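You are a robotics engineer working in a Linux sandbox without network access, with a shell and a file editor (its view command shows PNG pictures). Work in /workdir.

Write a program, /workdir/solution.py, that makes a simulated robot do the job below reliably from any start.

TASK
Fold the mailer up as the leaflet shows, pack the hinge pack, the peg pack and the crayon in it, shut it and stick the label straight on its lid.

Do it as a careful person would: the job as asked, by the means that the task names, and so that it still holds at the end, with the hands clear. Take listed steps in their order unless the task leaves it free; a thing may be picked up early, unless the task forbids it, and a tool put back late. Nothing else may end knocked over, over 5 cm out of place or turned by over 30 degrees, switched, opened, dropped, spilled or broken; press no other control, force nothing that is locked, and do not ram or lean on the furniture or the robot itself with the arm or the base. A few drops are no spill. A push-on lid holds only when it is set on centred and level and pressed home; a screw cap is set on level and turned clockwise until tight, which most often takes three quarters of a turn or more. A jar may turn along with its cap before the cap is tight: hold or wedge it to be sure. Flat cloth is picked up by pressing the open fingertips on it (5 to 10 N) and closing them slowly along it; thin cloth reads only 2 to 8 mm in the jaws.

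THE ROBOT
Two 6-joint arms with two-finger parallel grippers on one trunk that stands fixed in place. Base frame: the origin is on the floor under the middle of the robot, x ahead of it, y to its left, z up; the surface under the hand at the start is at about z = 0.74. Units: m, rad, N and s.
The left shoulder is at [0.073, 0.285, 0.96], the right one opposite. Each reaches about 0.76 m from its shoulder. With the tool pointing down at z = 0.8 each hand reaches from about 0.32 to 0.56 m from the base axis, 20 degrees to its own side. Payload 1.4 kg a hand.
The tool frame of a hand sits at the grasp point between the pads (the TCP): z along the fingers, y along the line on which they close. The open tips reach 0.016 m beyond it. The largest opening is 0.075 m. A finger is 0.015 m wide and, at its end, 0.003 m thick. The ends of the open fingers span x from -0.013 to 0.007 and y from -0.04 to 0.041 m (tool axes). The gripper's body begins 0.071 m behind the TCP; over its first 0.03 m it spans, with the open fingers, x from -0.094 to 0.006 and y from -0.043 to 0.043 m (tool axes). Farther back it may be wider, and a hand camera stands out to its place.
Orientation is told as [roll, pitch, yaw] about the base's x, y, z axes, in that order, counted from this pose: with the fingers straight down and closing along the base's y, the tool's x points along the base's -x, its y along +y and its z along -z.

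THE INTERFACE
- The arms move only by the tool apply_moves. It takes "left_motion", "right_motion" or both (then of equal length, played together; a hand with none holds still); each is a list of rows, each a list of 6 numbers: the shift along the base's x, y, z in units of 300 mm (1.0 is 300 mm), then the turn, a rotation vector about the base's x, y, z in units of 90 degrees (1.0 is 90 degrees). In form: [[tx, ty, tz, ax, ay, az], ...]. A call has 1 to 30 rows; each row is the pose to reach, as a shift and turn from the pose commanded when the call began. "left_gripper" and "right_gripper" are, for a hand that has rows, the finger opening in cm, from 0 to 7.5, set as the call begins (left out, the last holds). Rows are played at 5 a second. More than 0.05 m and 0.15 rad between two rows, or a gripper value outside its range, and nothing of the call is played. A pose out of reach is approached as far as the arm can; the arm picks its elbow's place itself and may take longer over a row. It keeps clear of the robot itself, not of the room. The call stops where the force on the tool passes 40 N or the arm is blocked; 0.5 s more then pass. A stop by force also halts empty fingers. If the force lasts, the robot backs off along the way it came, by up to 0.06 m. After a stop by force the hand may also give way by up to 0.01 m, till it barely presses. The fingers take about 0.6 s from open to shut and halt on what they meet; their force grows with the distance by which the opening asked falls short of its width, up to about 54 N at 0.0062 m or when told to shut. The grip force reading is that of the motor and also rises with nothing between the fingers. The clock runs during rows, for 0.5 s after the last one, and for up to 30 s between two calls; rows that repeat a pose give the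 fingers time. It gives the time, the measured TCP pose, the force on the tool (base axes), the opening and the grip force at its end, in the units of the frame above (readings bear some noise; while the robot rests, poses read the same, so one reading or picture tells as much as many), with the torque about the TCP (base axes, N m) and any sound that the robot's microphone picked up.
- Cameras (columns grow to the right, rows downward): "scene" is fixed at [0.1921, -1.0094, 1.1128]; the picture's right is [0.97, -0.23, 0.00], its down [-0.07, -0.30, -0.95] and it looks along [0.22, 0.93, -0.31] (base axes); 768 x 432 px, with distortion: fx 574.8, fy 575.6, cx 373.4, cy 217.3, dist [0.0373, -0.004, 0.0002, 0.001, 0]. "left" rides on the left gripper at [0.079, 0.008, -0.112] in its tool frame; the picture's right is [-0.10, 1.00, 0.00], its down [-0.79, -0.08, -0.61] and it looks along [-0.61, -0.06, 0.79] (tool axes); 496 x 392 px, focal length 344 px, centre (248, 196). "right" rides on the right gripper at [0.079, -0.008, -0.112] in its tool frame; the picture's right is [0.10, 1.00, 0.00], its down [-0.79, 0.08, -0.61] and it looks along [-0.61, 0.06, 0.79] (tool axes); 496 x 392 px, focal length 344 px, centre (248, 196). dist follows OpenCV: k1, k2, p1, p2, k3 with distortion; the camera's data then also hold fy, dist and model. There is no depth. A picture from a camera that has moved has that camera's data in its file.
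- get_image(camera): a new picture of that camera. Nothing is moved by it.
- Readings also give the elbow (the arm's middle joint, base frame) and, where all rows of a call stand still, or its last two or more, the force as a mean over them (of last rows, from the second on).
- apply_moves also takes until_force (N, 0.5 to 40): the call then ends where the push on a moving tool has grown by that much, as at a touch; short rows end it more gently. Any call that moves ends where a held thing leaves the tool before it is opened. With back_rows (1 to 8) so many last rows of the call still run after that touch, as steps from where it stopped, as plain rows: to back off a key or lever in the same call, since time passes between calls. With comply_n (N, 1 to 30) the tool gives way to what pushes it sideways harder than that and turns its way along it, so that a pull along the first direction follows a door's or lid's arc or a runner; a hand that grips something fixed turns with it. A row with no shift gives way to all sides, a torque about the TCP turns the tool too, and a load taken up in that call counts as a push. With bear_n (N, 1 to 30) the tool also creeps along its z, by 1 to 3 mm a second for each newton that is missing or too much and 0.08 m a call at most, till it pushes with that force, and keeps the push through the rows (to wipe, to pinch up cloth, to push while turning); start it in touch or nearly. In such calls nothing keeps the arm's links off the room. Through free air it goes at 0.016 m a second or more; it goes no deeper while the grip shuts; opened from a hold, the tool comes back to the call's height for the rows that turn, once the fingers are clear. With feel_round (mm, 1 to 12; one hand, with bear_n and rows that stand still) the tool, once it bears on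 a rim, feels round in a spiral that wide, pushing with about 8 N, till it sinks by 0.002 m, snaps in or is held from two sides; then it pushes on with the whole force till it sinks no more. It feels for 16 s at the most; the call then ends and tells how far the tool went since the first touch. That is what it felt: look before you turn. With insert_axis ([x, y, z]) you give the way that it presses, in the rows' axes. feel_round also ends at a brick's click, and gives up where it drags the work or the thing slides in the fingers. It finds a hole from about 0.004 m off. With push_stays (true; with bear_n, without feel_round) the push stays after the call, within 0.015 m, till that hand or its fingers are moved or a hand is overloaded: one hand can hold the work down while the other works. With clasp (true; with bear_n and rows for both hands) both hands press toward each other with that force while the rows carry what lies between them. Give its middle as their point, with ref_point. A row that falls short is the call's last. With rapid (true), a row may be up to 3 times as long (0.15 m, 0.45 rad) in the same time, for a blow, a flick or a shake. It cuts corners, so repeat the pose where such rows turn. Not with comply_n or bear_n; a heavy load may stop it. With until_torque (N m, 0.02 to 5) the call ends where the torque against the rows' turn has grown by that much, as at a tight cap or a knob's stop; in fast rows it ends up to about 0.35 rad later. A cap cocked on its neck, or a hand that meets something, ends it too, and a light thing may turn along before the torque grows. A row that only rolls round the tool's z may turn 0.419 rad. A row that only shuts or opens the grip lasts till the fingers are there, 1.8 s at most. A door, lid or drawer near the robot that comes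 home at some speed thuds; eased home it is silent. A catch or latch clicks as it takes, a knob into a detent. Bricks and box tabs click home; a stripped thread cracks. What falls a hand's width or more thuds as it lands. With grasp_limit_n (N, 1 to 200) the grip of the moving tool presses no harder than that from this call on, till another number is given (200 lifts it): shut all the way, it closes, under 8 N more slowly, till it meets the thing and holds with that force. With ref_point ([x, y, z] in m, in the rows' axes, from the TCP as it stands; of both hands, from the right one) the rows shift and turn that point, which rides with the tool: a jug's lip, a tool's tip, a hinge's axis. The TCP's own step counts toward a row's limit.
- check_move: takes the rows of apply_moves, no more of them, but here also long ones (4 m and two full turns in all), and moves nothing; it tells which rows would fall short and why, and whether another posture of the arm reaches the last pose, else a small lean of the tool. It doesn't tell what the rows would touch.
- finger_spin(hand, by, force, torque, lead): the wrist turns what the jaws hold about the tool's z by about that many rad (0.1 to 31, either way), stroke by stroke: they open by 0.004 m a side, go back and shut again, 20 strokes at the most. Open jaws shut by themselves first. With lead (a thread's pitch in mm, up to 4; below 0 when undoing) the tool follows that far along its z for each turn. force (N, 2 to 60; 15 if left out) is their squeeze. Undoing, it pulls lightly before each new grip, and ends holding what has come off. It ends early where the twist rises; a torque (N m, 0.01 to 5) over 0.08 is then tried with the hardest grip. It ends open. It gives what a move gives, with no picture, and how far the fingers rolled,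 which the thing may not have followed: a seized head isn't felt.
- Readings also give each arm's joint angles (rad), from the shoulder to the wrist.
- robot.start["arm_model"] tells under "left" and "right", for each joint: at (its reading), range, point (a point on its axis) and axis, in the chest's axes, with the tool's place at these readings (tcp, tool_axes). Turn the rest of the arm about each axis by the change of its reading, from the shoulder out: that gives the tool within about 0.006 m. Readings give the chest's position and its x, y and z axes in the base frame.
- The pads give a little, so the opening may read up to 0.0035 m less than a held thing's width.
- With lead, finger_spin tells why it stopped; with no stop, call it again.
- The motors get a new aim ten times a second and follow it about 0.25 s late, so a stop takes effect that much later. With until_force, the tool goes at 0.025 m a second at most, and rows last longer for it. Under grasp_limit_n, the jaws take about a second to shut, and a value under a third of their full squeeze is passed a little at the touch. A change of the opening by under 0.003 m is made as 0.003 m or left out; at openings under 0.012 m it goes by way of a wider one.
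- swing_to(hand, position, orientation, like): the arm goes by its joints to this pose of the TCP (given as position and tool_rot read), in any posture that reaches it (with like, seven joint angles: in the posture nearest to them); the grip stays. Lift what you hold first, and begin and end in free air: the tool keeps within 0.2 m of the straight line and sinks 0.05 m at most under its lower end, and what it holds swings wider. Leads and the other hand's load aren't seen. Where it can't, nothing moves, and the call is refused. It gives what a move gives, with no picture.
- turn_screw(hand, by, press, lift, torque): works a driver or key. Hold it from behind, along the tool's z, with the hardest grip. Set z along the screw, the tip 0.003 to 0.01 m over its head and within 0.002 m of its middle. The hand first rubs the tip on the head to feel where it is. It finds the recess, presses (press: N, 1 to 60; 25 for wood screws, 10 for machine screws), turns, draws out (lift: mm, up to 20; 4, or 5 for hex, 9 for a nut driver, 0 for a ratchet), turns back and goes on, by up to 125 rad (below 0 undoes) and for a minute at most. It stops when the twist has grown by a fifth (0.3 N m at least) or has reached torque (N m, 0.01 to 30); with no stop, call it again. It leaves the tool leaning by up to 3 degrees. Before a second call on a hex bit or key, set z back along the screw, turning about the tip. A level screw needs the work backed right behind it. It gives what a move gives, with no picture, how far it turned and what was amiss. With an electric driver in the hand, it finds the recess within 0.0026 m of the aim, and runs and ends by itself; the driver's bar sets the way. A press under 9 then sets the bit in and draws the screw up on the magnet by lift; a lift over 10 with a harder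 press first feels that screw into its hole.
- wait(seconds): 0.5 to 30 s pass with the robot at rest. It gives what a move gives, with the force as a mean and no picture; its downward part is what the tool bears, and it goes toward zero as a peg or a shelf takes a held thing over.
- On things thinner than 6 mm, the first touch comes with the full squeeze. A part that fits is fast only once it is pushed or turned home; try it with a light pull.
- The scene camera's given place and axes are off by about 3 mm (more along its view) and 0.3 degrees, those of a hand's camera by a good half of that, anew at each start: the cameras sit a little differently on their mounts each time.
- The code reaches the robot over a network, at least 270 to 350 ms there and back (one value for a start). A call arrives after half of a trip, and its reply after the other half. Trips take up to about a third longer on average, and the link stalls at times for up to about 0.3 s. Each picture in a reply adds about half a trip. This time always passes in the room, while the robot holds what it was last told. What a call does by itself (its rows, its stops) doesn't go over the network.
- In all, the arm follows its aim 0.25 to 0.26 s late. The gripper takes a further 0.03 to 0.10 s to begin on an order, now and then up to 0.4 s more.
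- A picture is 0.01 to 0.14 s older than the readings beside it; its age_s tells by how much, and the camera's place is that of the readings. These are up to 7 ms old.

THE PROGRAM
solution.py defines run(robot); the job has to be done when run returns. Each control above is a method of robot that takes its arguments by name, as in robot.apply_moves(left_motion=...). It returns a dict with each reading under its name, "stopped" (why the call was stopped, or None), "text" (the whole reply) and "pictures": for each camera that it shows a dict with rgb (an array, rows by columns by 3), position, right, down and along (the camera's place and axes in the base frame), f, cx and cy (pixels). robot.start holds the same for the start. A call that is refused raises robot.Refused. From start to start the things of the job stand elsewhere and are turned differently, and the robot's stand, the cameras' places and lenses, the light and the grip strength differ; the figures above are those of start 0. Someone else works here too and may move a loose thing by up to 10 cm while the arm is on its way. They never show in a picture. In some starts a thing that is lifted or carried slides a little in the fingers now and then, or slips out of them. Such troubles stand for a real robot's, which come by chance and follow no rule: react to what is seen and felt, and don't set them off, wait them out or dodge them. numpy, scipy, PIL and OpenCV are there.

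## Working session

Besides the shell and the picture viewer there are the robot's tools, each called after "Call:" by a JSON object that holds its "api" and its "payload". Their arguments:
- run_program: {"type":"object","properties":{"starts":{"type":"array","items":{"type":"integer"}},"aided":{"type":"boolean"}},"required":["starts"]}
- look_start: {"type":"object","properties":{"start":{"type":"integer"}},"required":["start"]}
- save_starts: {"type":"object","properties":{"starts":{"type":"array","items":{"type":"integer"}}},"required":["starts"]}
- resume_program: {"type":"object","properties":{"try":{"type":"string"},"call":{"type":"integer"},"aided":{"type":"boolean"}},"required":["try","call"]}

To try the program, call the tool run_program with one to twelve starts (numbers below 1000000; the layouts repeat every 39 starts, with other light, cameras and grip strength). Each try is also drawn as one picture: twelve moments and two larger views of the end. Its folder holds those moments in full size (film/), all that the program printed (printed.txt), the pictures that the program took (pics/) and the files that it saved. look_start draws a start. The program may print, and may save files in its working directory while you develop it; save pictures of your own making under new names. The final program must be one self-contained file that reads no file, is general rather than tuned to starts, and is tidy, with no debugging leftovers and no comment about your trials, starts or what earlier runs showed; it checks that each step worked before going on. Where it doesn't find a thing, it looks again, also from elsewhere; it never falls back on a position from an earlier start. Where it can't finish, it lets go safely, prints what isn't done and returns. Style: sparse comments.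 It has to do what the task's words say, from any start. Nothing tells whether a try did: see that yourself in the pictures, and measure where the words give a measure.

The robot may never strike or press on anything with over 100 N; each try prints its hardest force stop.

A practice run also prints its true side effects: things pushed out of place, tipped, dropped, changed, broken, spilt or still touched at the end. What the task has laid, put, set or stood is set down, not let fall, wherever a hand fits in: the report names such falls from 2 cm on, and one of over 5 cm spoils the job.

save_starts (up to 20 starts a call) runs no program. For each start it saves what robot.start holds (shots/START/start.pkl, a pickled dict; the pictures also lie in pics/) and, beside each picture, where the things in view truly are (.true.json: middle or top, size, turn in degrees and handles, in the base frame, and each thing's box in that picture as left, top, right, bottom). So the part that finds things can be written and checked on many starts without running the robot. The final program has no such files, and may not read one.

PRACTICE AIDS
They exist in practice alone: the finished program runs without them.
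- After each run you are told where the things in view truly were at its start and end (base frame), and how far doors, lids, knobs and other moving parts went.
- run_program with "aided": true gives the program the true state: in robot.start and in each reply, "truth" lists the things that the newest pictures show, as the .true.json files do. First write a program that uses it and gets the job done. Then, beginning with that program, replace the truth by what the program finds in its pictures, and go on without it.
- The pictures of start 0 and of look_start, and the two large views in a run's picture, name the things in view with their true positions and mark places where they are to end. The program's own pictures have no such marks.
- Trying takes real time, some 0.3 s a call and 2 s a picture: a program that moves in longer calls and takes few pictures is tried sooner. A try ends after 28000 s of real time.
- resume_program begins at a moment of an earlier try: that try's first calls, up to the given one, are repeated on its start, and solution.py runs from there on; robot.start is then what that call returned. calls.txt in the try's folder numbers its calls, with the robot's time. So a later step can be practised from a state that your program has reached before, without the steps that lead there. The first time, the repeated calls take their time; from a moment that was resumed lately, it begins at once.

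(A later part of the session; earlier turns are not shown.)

View /workdir/v/g0.png

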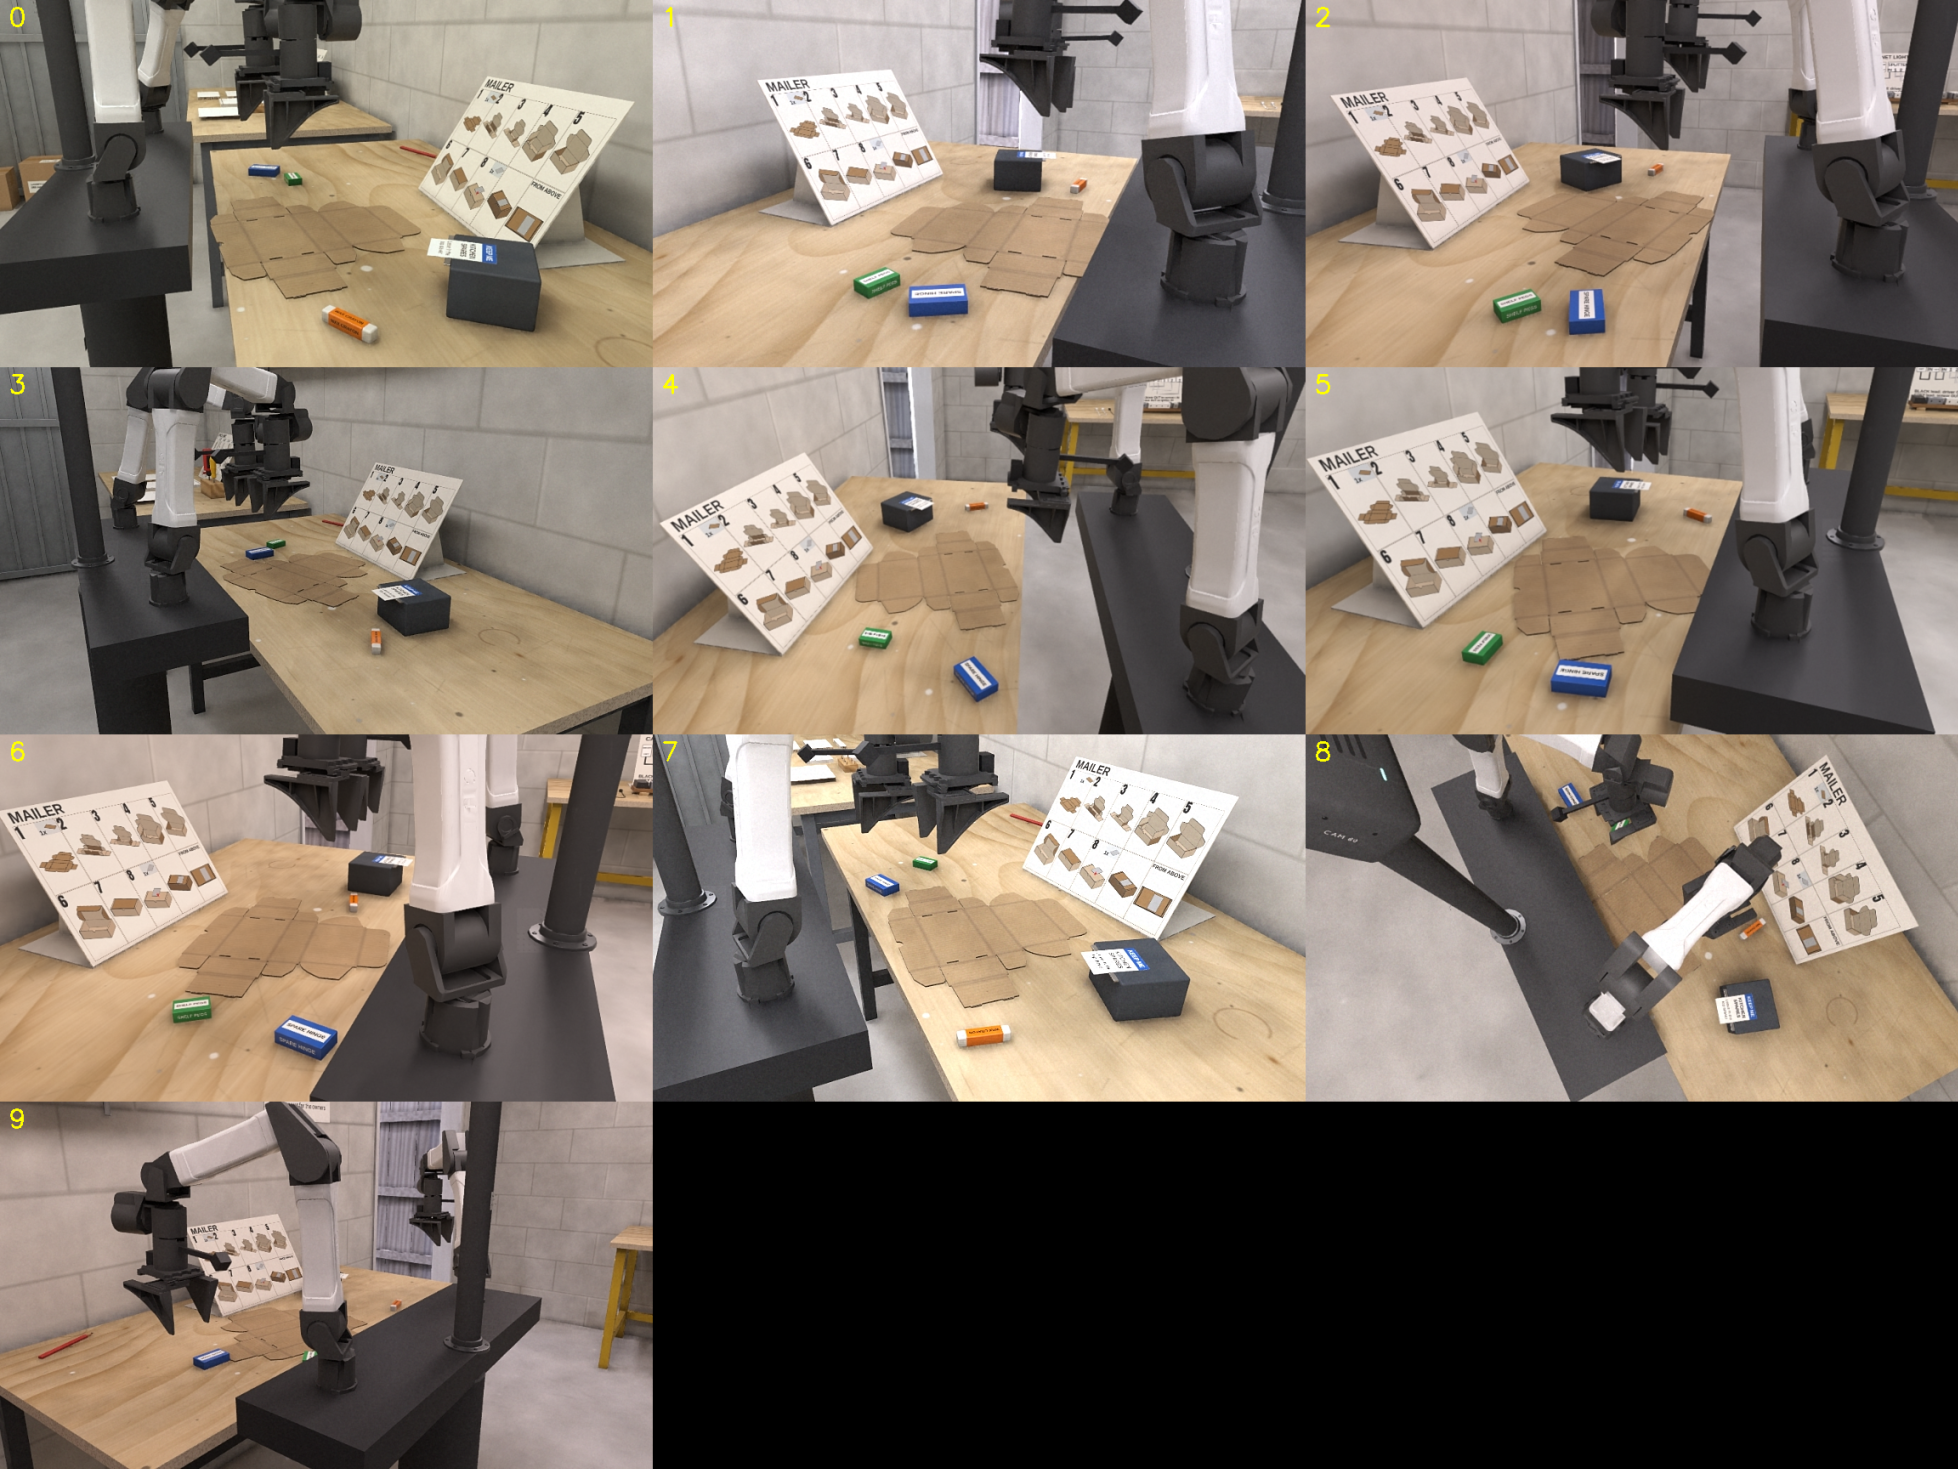

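View /workdir/v/g1.png

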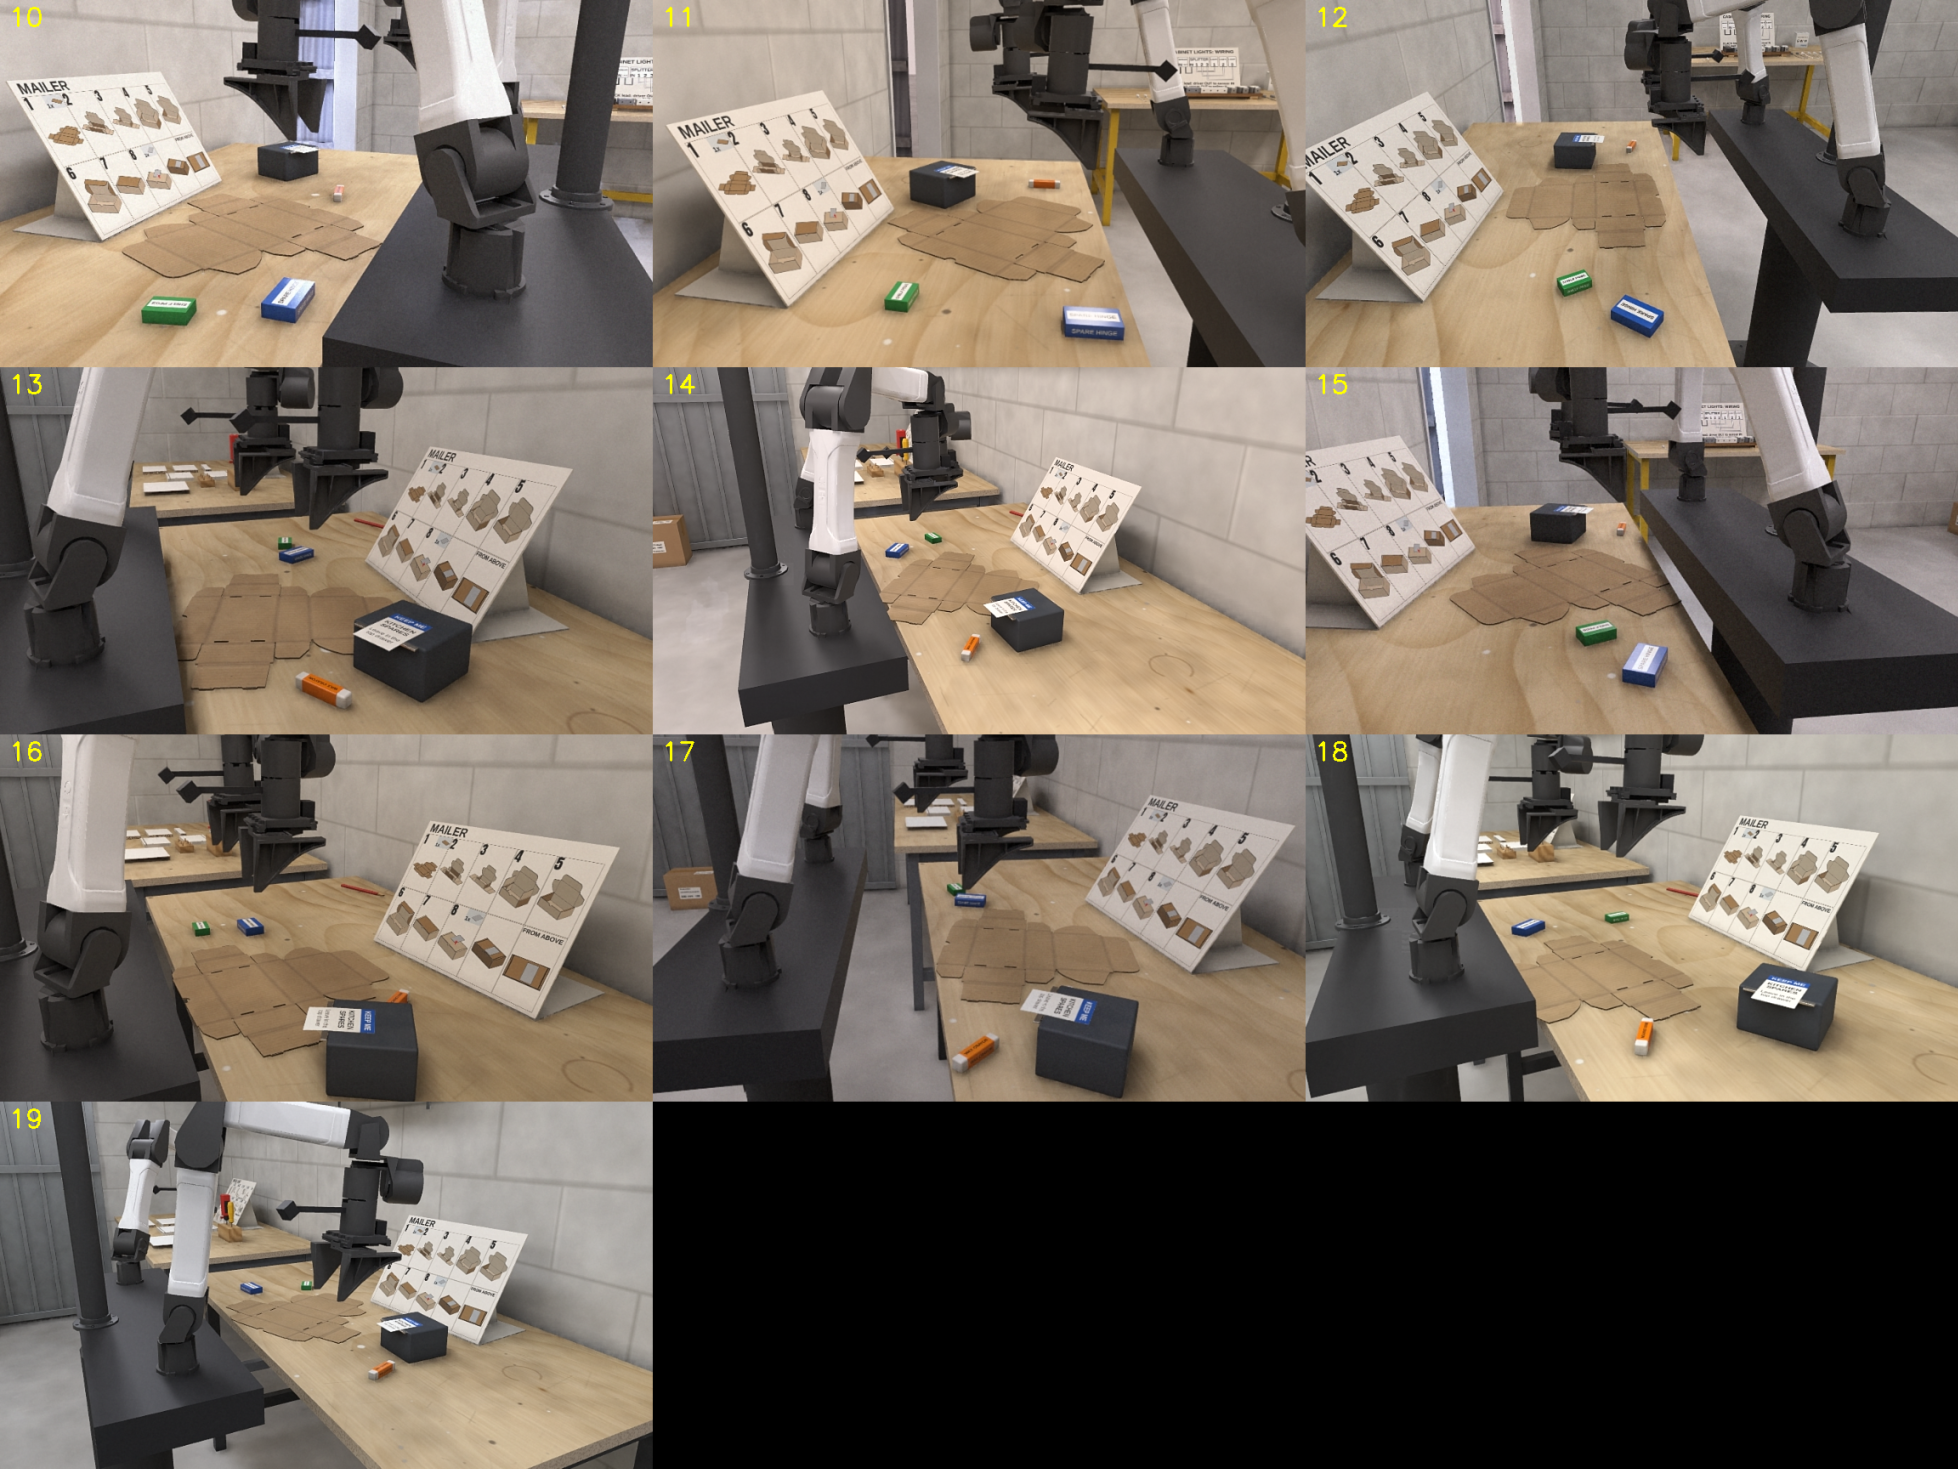

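```bash
cd /workdir; python3 - <<'E'
import json,glob,numpy as np,collections
acc=collections.defaultdict(list); names=collections.Counter()
for s in range(39):
    T={}
    for c in ['scene','left','right']:
        for t in json.load(open(f'shots/{s}/pics/000_{c}.true.json'))['things']: T[t['name']]=t
    for n in T: names[n]+=1
    m=T['mailer']; c=np.array(m['centre']); 
    a=np.radians(m['yaw'])
    if 'mailer left inner wall' in T and 'mailer right inner wall' in T:
        d=np.array(T['mailer right inner wall']['handles'][0])-np.array(T['mailer left inner wall']['handles'][0]); a=np.arctan2(d[1],d[0])
    R=np.array([[np.cos(a),np.sin(a),0],[-np.sin(a),np.cos(a),0],[0,0,1]])
    for n,t in T.items():
        if n.startswith('mailer '):
            for k in ['centre','pivot','top']:
                if k in t: acc[n,k].append(R@(np.array(t[k])-c))
            if 'handles' in t:
                for i,h in enumerate(t['handles']): acc[n,'h%d'%i].append(R@(np.array(h)-c))
            if 'axis' in t: acc[n,'axis'].append(R@np.array(t['axis'])/1000)
            if 'shut_open' in t: acc[n,'so'].append(np.array(t['shut_open']+[t['now']])/1000)
print(names)
for k in sorted(acc): print(k,len(acc[k]),np.round(np.mean(acc[k],0)*1000,1),np.round(np.std(acc[k],0)*1000,1))
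E
```

```text
Counter({'mailer': 39, 'hinge pack': 39, 'mailer inside': 39, 'peg pack': 39, 'crayon': 39, 'label': 39, 'mailer left wall top': 33, 'mailer left outer wall': 33, 'mailer left inner wall': 31, 'mailer right outer wall': 29, 'mailer right wall top': 29, 'mailer left front ear': 28, 'mailer right inner wall': 28, 'mailer left back ear': 27, 'mailer front wall': 25, 'mailer right front ear': 24, 'mailer right back ear': 20, 'mailer back wall': 16, 'mailer left lid wing': 13, 'mailer right lid wing': 11, 'label feeder': 10, 'mailer lid': 10, 'mailer tuck flap': 7})
('mailer back wall', 'axis') 16 [1. 0. 0.] [0. 0. 0.]
('mailer back wall', 'centre') 16 [ 0.1 83.2  0. ] [0.7 0.3 0. ]
('mailer back wall', 'pivot') 16 [ 0.2 54.1  0. ] [0.5 0.3 0. ]
('mailer back wall', 'so') 16 [90.  0.  0.] [0. 0. 0.]
('mailer front wall', 'axis') 25 [-1. -0.  0.] [0. 0. 0.]
('mailer front wall', 'centre') 25 [  0.1 -82.6   0. ] [0.5 0.4 0. ]
('mailer front wall', 'pivot') 25 [  0.1 -54.1   0. ] [0.5 0.4 0. ]
('mailer front wall', 'so') 25 [90.  0.  0.] [0. 0. 0.]
('mailer inside', 'top') 39 [-0.  4.  2.] [0.4 0.3 0. ]
('mailer left back ear', 'axis') 27 [0. 1. 0.] [0. 0. 0.]
('mailer left back ear', 'centre') 27 [-118.8   81.6    0. ] [0.4 0.5 0. ]
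('mailer left back ear', 'h0') 27 [-137.    77.6    0. ] [0.5 0.5 0.2]
('mailer left back ear', 'pivot') 27 [-94.9  83.6   0. ] [0.5 0.4 0. ]
('mailer left back ear', 'so') 27 [90.  0.  0.] [0. 0. 0.]
('mailer left front ear', 'axis') 28 [-0.  1.  0.] [0. 0. 0.]
('mailer left front ear', 'centre') 28 [-118.5  -81.8    0. ] [0.4 0.6 0. ]
('mailer left front ear', 'h0') 28 [-136.8  -77.9    0. ] [0.5 0.6 0. ]
('mailer left front ear', 'pivot') 28 [-94.8 -83.9   0. ] [0.4 0.5 0. ]
('mailer left front ear', 'so') 28 [90.  0.  0.] [0. 0. 0.]
('mailer left inner wall', 'axis') 31 [0. 1. 0.] [0. 0. 0.]
('mailer left inner wall', 'centre') 31 [-1.916e+02 -1.000e-01  0.000e+00] [0.5 0.6 0. ]
('mailer left inner wall', 'h0') 31 [-2.124e+02 -1.000e-01  0.000e+00] [0.3 0.7 0. ]
('mailer left inner wall', 'pivot') 31 [-1.631e+02 -1.000e-01  0.000e+00] [0.4 0.6 0. ]
('mailer left inner wall', 'so') 31 [90.  0.  0.] [0. 0. 0.]
('mailer left lid wing', 'axis') 13 [-0.  1.  0.] [0. 0. 0.]
('mailer left lid wing', 'centre') 13 [-1.081e+02  1.649e+02  1.000e-01] [0.8 0.5 0.3]
('mailer left lid wing', 'h0') 13 [-1.279e+02  1.759e+02  1.000e-01] [1.  0.6 0.3]
('mailer left lid wing', 'pivot') 13 [-87.  162.8   0. ] [0.8 0.5 0. ]
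('mailer left lid wing', 'so') 13 [90.  0.  0.] [0. 0. 0.]
('mailer left outer wall', 'axis') 33 [0. 1. 0.] [0. 0. 0.]
('mailer left outer wall', 'centre') 33 [-1.274e+02 -1.000e-01  0.000e+00] [0.4 0.6 0. ]
('mailer left outer wall', 'pivot') 33 [-98.3  -0.    0. ] [0.4 0.5 0. ]
('mailer left outer wall', 'so') 33 [90.  0.  0.] [0. 0. 0.]
('mailer left wall top', 'axis') 33 [0. 1. 0.] [0. 0. 0.]
('mailer left wall top', 'centre') 33 [-159.9   -0.     0. ] [0.4 0.7 0. ]
('mailer left wall top', 'pivot') 33 [-1.564e+02 -1.000e-01  0.000e+00] [0.3 0.6 0. ]
('mailer left wall top', 'so') 33 [90.  0.  0.] [0. 0. 0.]
('mailer lid', 'axis') 10 [1. 0. 0.] [0. 0. 0.]
('mailer lid', 'centre') 10 [ -0.2 164.7   0. ] [0.8 0.3 0. ]
('mailer lid', 'pivot') 10 [-1.000e-01  1.121e+02  0.000e+00] [0.7 0.3 0. ]
('mailer lid', 'so') 10 [90.  0.  0.] [0. 0. 0.]
('mailer right back ear', 'axis') 20 [ 0. -1.  0.] [0. 0. 0.]
('mailer right back ear', 'centre') 20 [118.6  81.8   0. ] [0.5 0.5 0. ]
('mailer right back ear', 'h0') 20 [137.   77.9   0. ] [0.5 0.6 0. ]
('mailer right back ear', 'pivot') 20 [94.9 83.9  0. ] [0.5 0.5 0. ]
('mailer right back ear', 'so') 20 [90.  0.  0.] [0. 0. 0.]
('mailer right front ear', 'axis') 24 [-0. -1.  0.] [0. 0. 0.]
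('mailer right front ear', 'centre') 24 [118.5 -81.6   0. ] [0.5 0.5 0. ]
('mailer right front ear', 'h0') 24 [136.9 -77.7   0. ] [0.5 0.6 0. ]
('mailer right front ear', 'pivot') 24 [ 94.9 -83.7   0. ] [0.5 0.5 0. ]
('mailer right front ear', 'so') 24 [90.  0.  0.] [0. 0. 0.]
('mailer right inner wall', 'axis') 28 [-0. -1.  0.] [0. 0. 0.]
('mailer right inner wall', 'centre') 28 [1.917e+02 1.000e-01 0.000e+00] [0.4 0.7 0. ]
('mailer right inner wall', 'h0') 28 [2.125e+02 1.000e-01 0.000e+00] [0.4 0.7 0. ]
('mailer right inner wall', 'pivot') 28 [1.631e+02 1.000e-01 0.000e+00] [0.4 0.5 0. ]
('mailer right inner wall', 'so') 28 [90.  0.  0.] [0. 0. 0.]
('mailer right lid wing', 'axis') 11 [ 0. -1.  0.] [0. 0. 0.]
('mailer right lid wing', 'centre') 11 [108.2 165.4   0. ] [0.9 0.5 0. ]
('mailer right lid wing', 'h0') 11 [127.9 176.2   0. ] [0.9 0.7 0. ]
('mailer right lid wing', 'pivot') 11 [ 86.9 163.2   0. ] [1.  0.6 0. ]
('mailer right lid wing', 'so') 11 [90.  0.  0.] [0. 0. 0.]
('mailer right outer wall', 'axis') 29 [-0. -1.  0.] [0. 0. 0.]
('mailer right outer wall', 'centre') 29 [127.5   0.    0. ] [0.4 0.6 0. ]
('mailer right outer wall', 'pivot') 29 [98.4  0.1  0. ] [0.4 0.5 0. ]
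('mailer right outer wall', 'so') 29 [90.  0.  0.] [0. 0. 0.]
('mailer right wall top', 'axis') 29 [-0. -1.  0.] [0. 0. 0.]
('mailer right wall top', 'centre') 29 [1.599e+02 1.000e-01 0.000e+00] [0.4 0.6 0. ]
('mailer right wall top', 'pivot') 29 [156.3   0.2   0. ] [0.4 0.6 0. ]
('mailer right wall top', 'so') 29 [90.  0.  0.] [0. 0. 0.]
('mailer tuck flap', 'axis') 7 [1. 0. 0.] [0. 0. 0.]
('mailer tuck flap', 'centre') 7 [ -0.5 242.1   0. ] [1.2 0.3 0. ]
('mailer tuck flap', 'h0') 7 [ -0.5 259.9   0. ] [1.5 0.3 0. ]
('mailer tuck flap', 'pivot') 7 [-2.000e-01  2.168e+02  0.000e+00] [1.1 0.3 0. ]
('mailer tuck flap', 'so') 7 [90.  0.  0.] [0. 0. 0.]
```

```bash
cd /workdir; python3 - <<'E'
import pickle,numpy as np
np.set_printoptions(precision=3,suppress=True,linewidth=200)
for s in range(39):
    S=pickle.load(open(f'shots/{s}/start.pkl','rb'))
    p=S['pictures']['scene']
    print(s,p['position'],p['along'],round(p['f']),p['rgb'].shape[:2],'L',S['left_position'],S['left_tool_rot'][2],'R',S['right_position'],S['right_tool_rot'][2],S['chest position'],S['pictures']['left']['f'])
E
```

```text
0 [ 0.192 -1.009  1.113] [ 0.221  0.925 -0.309] 575 (432, 768) L [0.274, 0.0002, 0.9561] -0.004 R [0.2973, -0.2596, 0.9551] 0.0 [0.0, -0.0, 0.96] 344.5
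1 [0.086 0.762 1.079] [ 0.39  -0.878 -0.278] 582 (432, 768) L [0.2625, 0.0691, 0.9947] -0.002 R [0.3145, -0.2391, 0.9556] -0.002 [-0.0001, 0.0, 0.9602] 344.5
2 [0.182 0.807 1.093] [ 0.266 -0.918 -0.295] 544 (432, 768) L [0.3112, 0.1201, 0.9553] -0.002 R [0.3021, -0.1391, 1.0134] 0.002 [0.0001, -0.0, 0.9599] 344.5
3 [-0.083 -1.168  1.209] [ 0.44   0.848 -0.295] 582 (432, 768) L [0.3148, 0.1111, 0.9553] -0.002 R [0.2932, -0.1602, 0.9758] -0.002 [0.0001, 0.0001, 0.9601] 344.5
4 [0.327 0.714 1.291] [ 0.119 -0.86  -0.495] 467 (432, 768) L [0.2647, 0.0641, 0.9772] 0.0 R [0.3109, -0.2429, 1.028] -0.002 [0.0001, 0.0001, 0.96] 344.5
5 [0.082 0.838 1.197] [ 0.282 -0.854 -0.437] 582 (432, 768) L [0.2956, 0.1561, 1.0144] 0.002 R [0.3183, -0.0985, 0.9554] 0.002 [-0.0, 0.0001, 0.9599] 344.5
6 [0.027 0.739 1.174] [ 0.357 -0.845 -0.398] 582 (432, 768) L [0.26, 0.0906, 1.0166] 0.002 R [0.2968, -0.1535, 0.9954] 0.0 [-0.0001, 0.0001, 0.96] 344.5
7 [ 0.092 -0.89   1.266] [ 0.35   0.797 -0.492] 582 (432, 768) L [0.2713, 0.041, 0.9556] -0.002 R [0.3192, -0.2325, 1.0109] -0.002 [-0.0, -0.0001, 0.96] 344.5
8 [ 0.114 -0.3    1.826] [ 0.098  0.194 -0.976] 473 (432, 768) L [0.2621, 0.0742, 0.9881] -0.002 R [0.3414, -0.201, 0.9823] -0.002 [0.0, -0.0001, 0.9601] 344.5
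9 [-0.377  0.918  1.238] [ 0.589 -0.762 -0.268] 582 (432, 768) L [0.2965, 0.4054, 0.9548] 0.003 R [0.2607, -0.588, 0.9563] -0.002 [0.0001, -0.0002, 0.9598] 344.5
10 [0.056 0.73  1.058] [ 0.334 -0.905 -0.263] 582 (432, 768) L [0.3165, 0.0925, 0.9561] -0.003 R [0.2357, -0.4921, 1.0146] -0.002 [-0.0001, -0.0003, 0.96] 344.5
11 [0.361 0.752 1.125] [ 0.125 -0.946 -0.299] 582 (432, 768) L [0.2732, 0.0254, 0.9559] -0.002 R [0.3454, -0.3277, 0.9544] 0.007 [0.0001, -0.0, 0.96] 344.5
12 [0.488 0.901 1.241] [-0.029 -0.898 -0.439] 490 (432, 768) L [0.3131, 0.1145, 0.9562] -0.003 R [0.3105, -0.1216, 0.9555] 0.002 [0.0001, 0.0001, 0.9602] 344.5
13 [ 0.151 -0.803  1.099] [ 0.316  0.903 -0.291] 569 (432, 768) L [0.3156, 0.1091, 0.9556] -0.002 R [0.3551, -0.1726, 0.9554] 0.0 [-0.0001, -0.0, 0.9601] 344.5
14 [ 0.024 -1.089  1.292] [ 0.327  0.874 -0.359] 582 (432, 768) L [0.3586, 0.1682, 0.9551] 0.002 R [0.2584, -0.0913, 0.9959] 0.002 [0.0, -0.0001, 0.96] 344.5
15 [0.373 0.824 1.11 ] [-0.125 -0.94  -0.318] 582 (432, 768) L [0.2737, 0.0193, 0.956] -0.003 R [0.2944, -0.2621, 0.9551] -0.002 [-0.0002, 0.0, 0.96] 344.5
16 [ 0.107 -0.836  1.144] [ 0.378  0.873 -0.308] 582 (432, 768) L [0.3158, 0.1137, 0.9906] 0.0 R [0.3074, -0.1318, 0.9761] -0.002 [-0.0, -0.0, 0.96] 344.5
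17 [ 0.258 -0.911  1.169] [ 0.127  0.923 -0.363] 582 (432, 768) L [0.2984, 0.1531, 1.0141] 0.0 R [0.3526, -0.1762, 0.9554] 0.0 [-0.0001, 0.0002, 0.9599] 344.5
18 [ 0.04  -0.975  1.127] [ 0.38   0.879 -0.289] 582 (432, 768) L [0.2679, 0.0513, 0.9845] -0.002 R [0.3366, -0.2545, 1.0131] 0.0 [0.0001, -0.0, 0.9601] 344.5
19 [-0.082 -1.09   1.229] [ 0.441  0.852 -0.282] 582 (432, 768) L [0.276, 0.578, 0.9567] 0.004 R [0.2878, -0.418, 1.0013] 0.002 [-0.0, 0.0001, 0.9599] 344.5
20 [0.261 0.944 1.116] [ 0.254 -0.923 -0.288] 582 (432, 768) L [0.2527, 0.4783, 0.9823] 0.002 R [0.2696, -0.4504, 0.9987] -0.003 [0.0001, 0.0001, 0.9601] 344.5
21 [0.46  0.931 1.111] [-0.125 -0.946 -0.298] 582 (432, 768) L [0.3567, 0.1733, 0.9559] 0.0 R [0.3413, -0.1986, 0.9551] -0.002 [-0.0001, -0.0, 0.96] 344.5
22 [-0.035  0.861  1.244] [ 0.429 -0.783 -0.45 ] 480 (432, 768) L [0.3223, 0.2288, 1.0134] 0.0 R [0.2906, -0.4127, 0.9513] 0.0 [-0.0001, -0.0, 0.9599] 344.5
23 [ 0.144 -1.185  1.345] [ 0.236  0.896 -0.377] 582 (432, 768) L [0.2727, 0.4524, 1.0007] 0.003 R [0.3592, -0.1644, 0.955] -0.002 [0.0, 0.0001, 0.9599] 344.5
24 [ 0.123 -1.002  1.194] [ 0.208  0.886 -0.413] 582 (432, 768) L [0.2681, 0.0603, 0.9554] 0.002 R [0.3382, -0.2037, 0.9773] -0.002 [-0.0, -0.0, 0.96] 344.5
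25 [ 0.166 -0.903  1.143] [ 0.245  0.91  -0.335] 582 (432, 768) L [0.3131, 0.1209, 0.9551] 0.002 R [0.379, -0.1923, 0.9548] 0.0 [-0.0, 0.0, 0.9599] 344.5
26 [ 0.259 -1.452  1.251] [ 0.151  0.93  -0.335] 582 (432, 768) L [0.3106, 0.3685, 0.9522] 0.004 R [0.3179, -0.3231, 0.9553] 0.005 [-0.0001, -0.0, 0.96] 344.5
27 [ 0.007 -0.902  1.149] [ 0.376  0.852 -0.364] 557 (432, 768) L [0.2744, 0.0073, 0.956] -0.002 R [0.3502, -0.3507, 0.9554] 0.007 [-0.0002, 0.0002, 0.9601] 344.5
28 [-0.107  1.044  1.381] [ 0.403 -0.815 -0.416] 582 (432, 768) L [0.2999, 0.15, 1.0004] -0.002 R [0.2581, -0.4732, 0.9549] -0.005 [-0.0, 0.0, 0.9599] 344.5
29 [ 0.044 -0.877  1.047] [ 0.339  0.921 -0.192] 582 (432, 768) L [0.3244, 0.0766, 0.956] -0.004 R [0.3219, -0.2289, 0.9554] 0.0 [0.0, 0.0001, 0.96] 344.5
30 [ 0.102 -0.855  1.258] [ 0.376  0.808 -0.454] 576 (432, 768) L [0.2627, 0.0729, 1.0062] -0.004 R [0.3497, -0.2551, 0.9553] -0.002 [-0.0, 0.0001, 0.9599] 344.5
31 [0.248 1.647 1.48 ] [ 0.043 -0.933 -0.358] 582 (432, 768) L [0.309, 0.2476, 1.0057] 0.0 R [0.3245, -0.0827, 0.9556] 0.003 [-0.0, 0.0, 0.9599] 344.5
32 [0.296 0.767 1.067] [ 0.17  -0.95  -0.264] 567 (432, 768) L [0.2691, 0.0582, 0.9557] 0.001 R [0.3048, -0.2504, 0.9554] 0.0 [0.0001, 0.0, 0.9601] 344.5
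33 [ 0.196 -1.306  1.151] [ 0.073  0.971 -0.228] 582 (432, 768) L [0.2628, 0.0802, 1.0039] 0.0 R [0.3529, -0.1743, 0.9593] 0.0 [0.0001, 0.0001, 0.9599] 344.5
34 [0.314 0.952 1.07 ] [ 0.129 -0.962 -0.239] 582 (432, 768) L [0.2584, 0.4715, 1.0164] 0.002 R [0.2589, -0.0843, 1.0097] 0.002 [0.0, 0.0001, 0.96] 344.5
35 [0.302 0.837 1.121] [ 0.242 -0.909 -0.339] 582 (432, 768) L [0.3289, 0.2122, 0.9573] -0.002 R [0.3072, -0.1304, 0.9552] 0.0 [0.0, 0.0001, 0.9599] 344.5
36 [0.226 0.816 1.067] [ 0.2   -0.942 -0.271] 552 (432, 768) L [0.3161, 0.113, 0.9551] 0.0 R [0.3017, -0.1436, 0.9851] 0.0 [0.0001, -0.0002, 0.96] 344.5
37 [0.046 0.789 1.189] [ 0.36  -0.85  -0.385] 521 (432, 768) L [0.3101, 0.1218, 0.9851] -0.003 R [0.2591, -0.0867, 1.0196] -0.002 [-0.0001, -0.0, 0.96] 344.5
38 [0.113 1.207 1.095] [ 0.283 -0.943 -0.176] 582 (432, 768) L [0.3061, 0.1327, 0.9553] 0.0 R [0.2505, -0.1062, 1.0235] 0.002 [-0.0001, 0.0001, 0.9601] 344.5
```

```bash
cd /workdir; cat > solution.py <<'E'
import os, sys, time, json
import numpy as np
from scipy.spatial.transform import Rotation as Rot
R0=np.diag([-1.,1,-1])
def rot(r,p,y): return Rot.from_euler('xyz',[r,p,y],degrees=True).as_matrix()@R0
class A:
    def __init__(s,robot):
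        s.r=robot; s.last=robot.start
        s.cmd={h:(np.array(robot.start[h+'_position']),Rot.from_euler('xyz',robot.start[h+'_tool_rot']).as_matrix()@R0) for h in('left','right')}
    def go(s,**k):
        T={h:k.pop(h) for h in('left','right') if h in k}
        n=1
        for h,(p,R) in T.items():
            p0,Ra=s.cmd[h]
            n=max(n,np.linalg.norm(p-p0)/0.04,Rot.from_matrix(R@Ra.T).magnitude()/0.13)
        n=int(np.ceil(n))
        for h,(p,R) in T.items():
            p0,Ra=s.cmd[h]; v=Rot.from_matrix(R@Ra.T).as_rotvec()
            k[h+'_motion']=[list(np.r_[(p-p0)/.3,v/(np.pi/2)]*i/n) for i in range(1,n+1)]
            s.cmd[h]=(np.array(p),R)
        t=time.time()
        s.last=s.r.apply_moves(**k)
        print('--- real',round(time.time()-t,2),{h:T[h][0] for h in T}); print(s.last['text']); print(list(s.last['pictures']),[x for x in s.last if x not in s.r.start])
        return s.last
def run(robot):
    print(os.getcwd(),os.listdir('.'),sys.version,[a for a in dir(robot) if not a.startswith('_')])
    a=A(robot)
    a.go(left=(np.array([.36,.25,1.0]),rot(0,0,0)),right=(np.array([.42,-.12,1.05]),rot(0,-15,0)))
    t=time.time(); r=robot.get_image(camera='right'); print(time.time()-t,r['text'],list(r))
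    a.go(right=(np.array([.55,-.10,1.05]),rot(0,-20,0)))
    robot.get_image(camera='right')
    a.go(right=(np.array([.45,-.17,1.0]),rot(0,30,0)))
    robot.get_image(camera='right')
    a.go(right=(np.array([.35,-.17,.95]),rot(0,35,0)))
    robot.get_image(camera='right')
    a.go(right=(np.array([.45,-.35,.90]),rot(0,0,-30)))
    robot.get_image(camera='right')
    a.go(right=(np.array([.35,-.30,.85]),rot(0,0,0)),right_gripper=0)
    robot.get_image(camera='right')
    robot.get_image(camera='scene')
E
```

```text
(no output)
```

Call:
{"api": "run_program", "payload": {"starts": [0], "aided": true}}

```text
start 0: the program ran to its end; ended at 14 s after 13 calls; force stops 0; side effects: none; picture: runs/003_start0/film.png
truly, at the start (base frame, m): mailer middle [0.314, -0.171, 0.741], turned -84.0 degrees; hinge pack middle [0.344, 0.247, 0.75], turned 154.0 degrees; mailer inside top [0.318, -0.17, 0.743], turned -84.0 degrees; peg pack middle [0.405, 0.156, 0.749], turned -87.0 degrees; crayon middle [0.357, -0.486, 0.749], turned -55.0 degrees; label middle [0.534, -0.447, 0.815], turned -121.0 degrees; mailer left wall top middle [0.296, -0.012, 0.741], turned to 0.0 degrees (shut 90.0, open 0.0); mailer left inner wall middle [0.292, 0.02, 0.741], turned to 0.0 degrees (shut 90.0, open 0.0); mailer left outer wall middle [0.3, -0.044, 0.741], turned to -0.0 degrees (shut 90.0, open 0.0); mailer right outer wall middle [0.328, -0.297, 0.741], turned to -0.0 degrees (shut 90.0, open 0.0); mailer right front ear middle [0.246, -0.298, 0.741], turned to -0.0 degrees (shut 90.0, open 0.0); mailer left front ear middle [0.219, -0.062, 0.741], turned to -0.0 degrees (shut 90.0, open 0.0); mailer right wall top middle [0.332, -0.329, 0.741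], turned to 0.0 degrees (shut 90.0, open 0.0); mailer front wall middle [0.232, -0.18, 0.741], turned to -0.0 degrees (shut 90.0, open 0.0); mailer right inner wall middle [0.336, -0.361, 0.741], turned to 0.0 degrees (shut 90.0, open 0.0); mailer right back ear middle [0.408, -0.279, 0.741], turned to 0.0 degrees (shut 90.0, open 0.0)
truly, at the end (base frame, m): mailer middle [0.314, -0.171, 0.741], turned -84.0 degrees; hinge pack middle [0.344, 0.247, 0.75], turned 154.0 degrees; mailer inside top [0.318, -0.17, 0.743], turned -84.0 degrees; peg pack middle [0.405, 0.156, 0.749], turned -87.0 degrees; crayon middle [0.357, -0.486, 0.749], turned -55.0 degrees; label middle [0.534, -0.447, 0.815], turned -121.0 degrees; mailer right outer wall middle [0.328, -0.297, 0.741], turned to -0.0 degrees (shut 90.0, open 0.0); mailer right wall top middle [0.332, -0.329, 0.741], turned to 0.0 degrees (shut 90.0, open 0.0); mailer right back ear middle [0.408, -0.279, 0.741], turned to 0.0 degrees (shut 90.0, open 0.0); mailer right front ear middle [0.246, -0.298, 0.741], turned to -0.0 degrees (shut 90.0, open 0.0); mailer right inner wall middle [0.336, -0.361, 0.741], turned to 0.0 degrees (shut 90.0, open 0.0); mailer back wall middle [0.397, -0.161, 0.741], turned to -0.0 degrees (shut 90.0, open 0.0); mailer front wall middle [0.232, -0.18, 0.741], turned to -0.0 degrees (shut 90.0, open 0.0); mailer right lid wing middle [0.49, -0.26, 0.741], turned to 0.0 degrees (shut 90.0, open 0.0); mailer lid middle [0.477, -0.152, 0.741], turned to -0.0 degrees (shut 90.0, open 0.0); mailer left outer wall middle [0.3, -0.044, 0.741], turned to -0.0 degrees (shut 90.0, open 0.0)
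truly, parts that move: mailer left wall top turns from 90 (shut) to 0 (open) degrees: 0 at the start, 0 to 0 on the way, 0 at the end; mailer left inner wall turns from 90 (shut) to 0 (open) degrees: 0 at the start, 0 to 0 on the way, 0 at the end; mailer left outer wall turns from 90 (shut) to 0 (open) degrees: -0 at the start, -0 to -0 on the way, -0 at the end; mailer right outer wall turns from 90 (shut) to 0 (open) degrees: -0 at the start, -0 to -0 on the way, -0 at the end; mailer right front ear turns from 90 (shut) to 0 (open) degrees: -0 at the start, -0 to -0 on the way, -0 at the end; mailer left front ear turns from 90 (shut) to 0 (open) degrees: -0 at the start, -0 to -0 on the way, -0 at the end; mailer right wall top turns from 90 (shut) to 0 (open) degrees: 0 at the start, 0 to 0 on the way, 0 at the end; mailer front wall turns from 90 (shut) to 0 (open) degrees: -0 at the start, -0 to -0 on the way, -0 at the end
e: [0.4, -0.4, 0.8]
left_wrist_torque: [-0.01, -0.01, 0.0]
left_gripper_width: 0.075
left_grasp_force: 0.0
left_joint angles: [0.143, 0.293, 0.0, 1.403, 1.44, 1.58, 0.147]
left_elbow: [0.155, 0.2859, 1.2129]
right_position: [0.331, -0.1219, 0.9953]
right_tool_rot: [-0.004, -0.172, -0.002]
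right_force: [2.4, 0.8, 1.2]
right_wrist_torque: [-0.03, 0.05, -0.01]
right_gripper_width: 0.075
right_grasp_force: 0.1
right_joint angles: [0.559, 0.209, 0.0, 1.515, 1.271, 1.665, 0.553]
right_elbow: [0.1241, -0.26, 1.2179]
right joints allow a turn about the tool's z of: [1.396, -2.793]
chest position: [0.0, -0.0, 0.96]
chest axes: [[1.0, 0.0, 0.0], [0.0, 1.0, 0.0], [0.0, 0.0, 1.0]]
[] ["right joints allow a turn about the tool's z of"]
--- real 1.51 {'right': array([ 0.45, -0.35,  0.9 ])}
t: 10.4
left_position: [0.3605, 0.2517, 1.0012]
left_tool_rot: [0.009, -0.007, 0.002]
left_force: [-0.2, -0.3, 0.3]
left_wrist_torque: [0.05, -0.02, 0.04]
left_gripper_width: 0.075
left_grasp_force: 0.0
left_joint angles: [0.143, 0.293, 0.0, 1.403, 1.44, 1.58, 0.147]
left_elbow: [0.155, 0.2859, 1.2129]
right_position: [0.4273, -0.3002, 0.9467]
right_tool_rot: [0.002, -0.784, -0.522]
right_force: [0.0, 0.8, 0.5]
right_wrist_torque: [0.01, 0.01, -0.01]
right_gripper_width: 0.075
right_grasp_force: 0.0
right_joint angles: [0.143, -0.047, 0.0, 2.14, 0.384, 2.019, 0.506]
right_elbow: [0.0671, -0.2992, 1.2241]
right joints allow a turn about the tool's z of: [1.571, -2.618]
chest position: [0.0, -0.0, 0.96]
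chest axes: [[1.0, 0.0, 0.0], [0.0, 1.0, 0.0], [0.0, 0.0, 1.0]]
[] ["right joints allow a turn about the tool's z of"]
--- real 1.39 {'right': array([ 0.35, -0.3 ,  0.85])}
t: 12.8
left_position: [0.3606, 0.2517, 1.0012]
left_tool_rot: [0.009, -0.007, 0.002]
left_force: [-0.5, 0.5, 0.4]
left_wrist_torque: [0.01, -0.01, 0.03]
left_gripper_width: 0.075
left_grasp_force: 0.0
left_joint angles: [0.143, 0.293, 0.0, 1.403, 1.44, 1.58, 0.147]
left_elbow: [0.155, 0.2859, 1.2129]
right_position: [0.3274, -0.2498, 0.8969]
right_tool_rot: [0.003, -0.789, -0.004]
right_force: [1.2, 1.0, 0.3]
right_wrist_torque: [-0.01, 0.04, -0.04]
right_gripper_width: 0.0
right_grasp_force: 41.7
right_joint angles: [0.269, -0.457, 0.0, 2.67, 0.157, 1.759, 0.194]
right_elbow: [-0.0329, -0.3261, 1.1969]
right joints allow a turn about the tool's z of: [1.92, -2.443]
chest position: [0.0, -0.0, 0.96]
chest axes: [[1.0, 0.0, 0.0], [0.0, 1.0, 0.0], [0.0, 0.0, 1.0]]
[] ["right joints allow a turn about the tool's z of"]
```

```bash
cd /workdir; ls runs runs/003_start0 runs/003_start0/*/ ; cat runs/003_start0/calls.txt | cut -c1-200; grep -v -E "left_|chest|elbow|torque" runs/003_start0/printed.txt | cut -c1-400 | head -70
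```

```text
runs:
003_start0

runs/003_start0:
calls.txt
film
film.png
pics
printed.txt
solution.py

runs/003_start0/film/:
00_0s.png
01_0s.png
02_5s.png
03_5s.png
04_5s.png
05_11s.png
06_11s.png
07_14s.png
08_14s.png
09_14s.png
10_14s.png
11_14s.png

runs/003_start0/pics/:
000_left.json
000_left.png
000_right.json
000_right.png
000_scene.json
000_scene.png
002_right.json
002_right.png
004_right.json
004_right.png
007_right.json
007_right.png
009_right.json
009_right.png
011_right.json
011_right.png
014_right.json
014_right.png
015_scene.json
015_scene.png
1 2.1 s apply_moves
2 2.5 s get_image
3 3.8 s apply_moves
4 4.2 s get_image
5 5.4 s apply_moves
6 5.8 s get_image
7 7.5 s apply_moves
8 7.9 s get_image
9 10.4 s apply_moves
10 10.7 s get_image
11 12.8 s apply_moves
12 13.2 s get_image
13 13.8 s get_image
/workdir/runs/003_start0 ['.link', 'solution.py', 'printed.txt', 'pics'] 3.13.15 (main, Aug  5 2026, 12:25:43) [GCC 15.3.0] ['Refused', 'start']
--- real 2.51 {'left': array([0.36, 0.25, 1.  ]), 'right': array([ 0.42, -0.12,  1.05])}
t: 2.1
right_position: [0.4202, -0.1211, 1.0501]
right_tool_rot: [0.007, -0.264, 0.002]
right_force: [-2.7, -1.0, -2.9]
right_gripper_width: 0.075
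right_grasp_force: 0.0
right_joint angles: [0.459, 0.536, 0.0, 0.838, 1.527, 1.679, 0.443]
left joints allow a turn about the tool's z of: [2.269, -1.92]
right joints allow a turn about the tool's z of: [1.571, -0.175]
[] ["left joints allow a turn about the tool's z of", "right joints allow a turn about the tool's z of"]
0.6492908000946045 taken ['stopped', 'text', 'taken', 'truth', 'pictures']
--- real 0.8 {'right': array([ 0.55, -0.1 ,  1.05])}
t: 3.8
right_position: [0.4294, -0.1182, 1.0476]
right_tool_rot: [0.012, -0.274, 0.002]
right_force: [-1.6, -0.4, -0.7]
right_gripper_width: 0.075
right_grasp_force: 0.0
right_joint angles: [0.456, 0.572, 0.0, 0.791, 1.527, 1.679, 0.438]
right hand out of reach, approached as far as the arm can: row 1 (row 1: joint 4 at its end (1 is at the shoulder); short by 0.023 m and 0.017 rad)
right joints allow a turn about the tool's z of: [1.571, -2.618]
[] ['right hand out of reach, approached as far as the arm can', "right joints allow a turn about the tool's z of"]
--- real 0.86 {'right': array([ 0.45, -0.17,  1.  ])}
t: 5.4
right_position: [0.4275, -0.1195, 1.0454]
right_tool_rot: [0.007, -0.262, 0.0]
right_force: [-0.2, 0.3, 0.5]
right_gripper_width: 0.075
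right_grasp_force: 0.0
right_joint angles: [0.454, 0.569, 0.0, 0.803, 1.529, 1.679, 0.442]
right hand out of reach, approached as far as the arm can: row 1 (row 1: joint 4 at its end (1 is at the shoulder); short by 0.016 m and 0.105 rad)
right joints allow a turn about the tool's z of: [1.571, -2.618]
[] ['right hand out of reach, approached as far as the arm can', "right joints allow a turn about the tool's z of"]
--- real 1.41 {'right': array([ 0.35, -0.17,  0.95])}
t: 7.5
right_position: [0.331, -0.1219, 0.9953]
right_tool_rot: [-0.004, -0.172, -0.002]
right_force: [2.4, 0.8, 1.2]
right_gripper_width: 0.075
right_grasp_force: 0.1
right_joint angles: [0.559, 0.209, 0.0, 1.515, 1.271, 1.665, 0.553]
right joints allow a turn about the tool's z of: [1.396, -2.793]
[] ["right joints allow a turn about the tool's z of"]
--- real 1.51 {'right': array([ 0.45, -0.35,  0.9 ])}
t: 10.4
right_position: [0.4273, -0.3002, 0.9467]
right_tool_rot: [0.002, -0.784, -0.522]
right_force: [0.0, 0.8, 0.5]
right_gripper_width: 0.075
right_grasp_force: 0.0
right_joint angles: [0.143, -0.047, 0.0, 2.14, 0.384, 2.019, 0.506]
right joints allow a turn about the tool's z of: [1.571, -2.618]
[] ["right joints allow a turn about the tool's z of"]
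--- real 1.39 {'right': array([ 0.35, -0.3 ,  0.85])}
t: 12.8
right_position: [0.3274, -0.2498, 0.8969]
right_tool_rot: [0.003, -0.789, -0.004]
right_force: [1.2, 1.0, 0.3]
right_gripper_width: 0.0
right_grasp_force: 41.7
right_joint angles: [0.269, -0.457, 0.0, 2.67, 0.157, 1.759, 0.194]
right joints allow a turn about the tool's z of: [1.92, -2.443]
[] ["right joints allow a turn about the tool's z of"]
```

```bash
cd /workdir; cat > mont.py <<'E'
import sys, cv2, numpy as np
# mont.py out cols scale files...
out=sys.argv[1]; cols=int(sys.argv[2]); s=float(sys.argv[3]); ims=[]
for f in sys.argv[4:]:
    roi=None
    if ':' in f: f,r=f.split(':'); roi=list(map(int,r.split(',')))
    im=cv2.imread(f)
    if roi: im=im[roi[1]:roi[3],roi[0]:roi[2]]
    im=cv2.resize(im,None,fx=s,fy=s,interpolation=cv2.INTER_CUBIC if s>1 else cv2.INTER_AREA)
    cv2.putText(im,f.split('/')[-1][:-4],(4,14),0,.5,(0,255,255),1); ims.append(im)
H=max(i.shape[0] for i in ims); W=max(i.shape[1] for i in ims)
ims=[cv2.copyMakeBorder(i,0,H-i.shape[0],0,W-i.shape[1],0) for i in ims]
while len(ims)%cols: ims.append(np.zeros((H,W,3),np.uint8))
cv2.imwrite(out,np.vstack([np.hstack(ims[i:i+cols]) for i in range(0,len(ims),cols)]))
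E
cd runs/003_start0/pics; python3 /workdir/mont.py /workdir/v/a.png 3 1 002_right.png 009_right.png 011_right.png 014_right.png 015_scene.png:150,0,646,392
```

```text
(no output)
```

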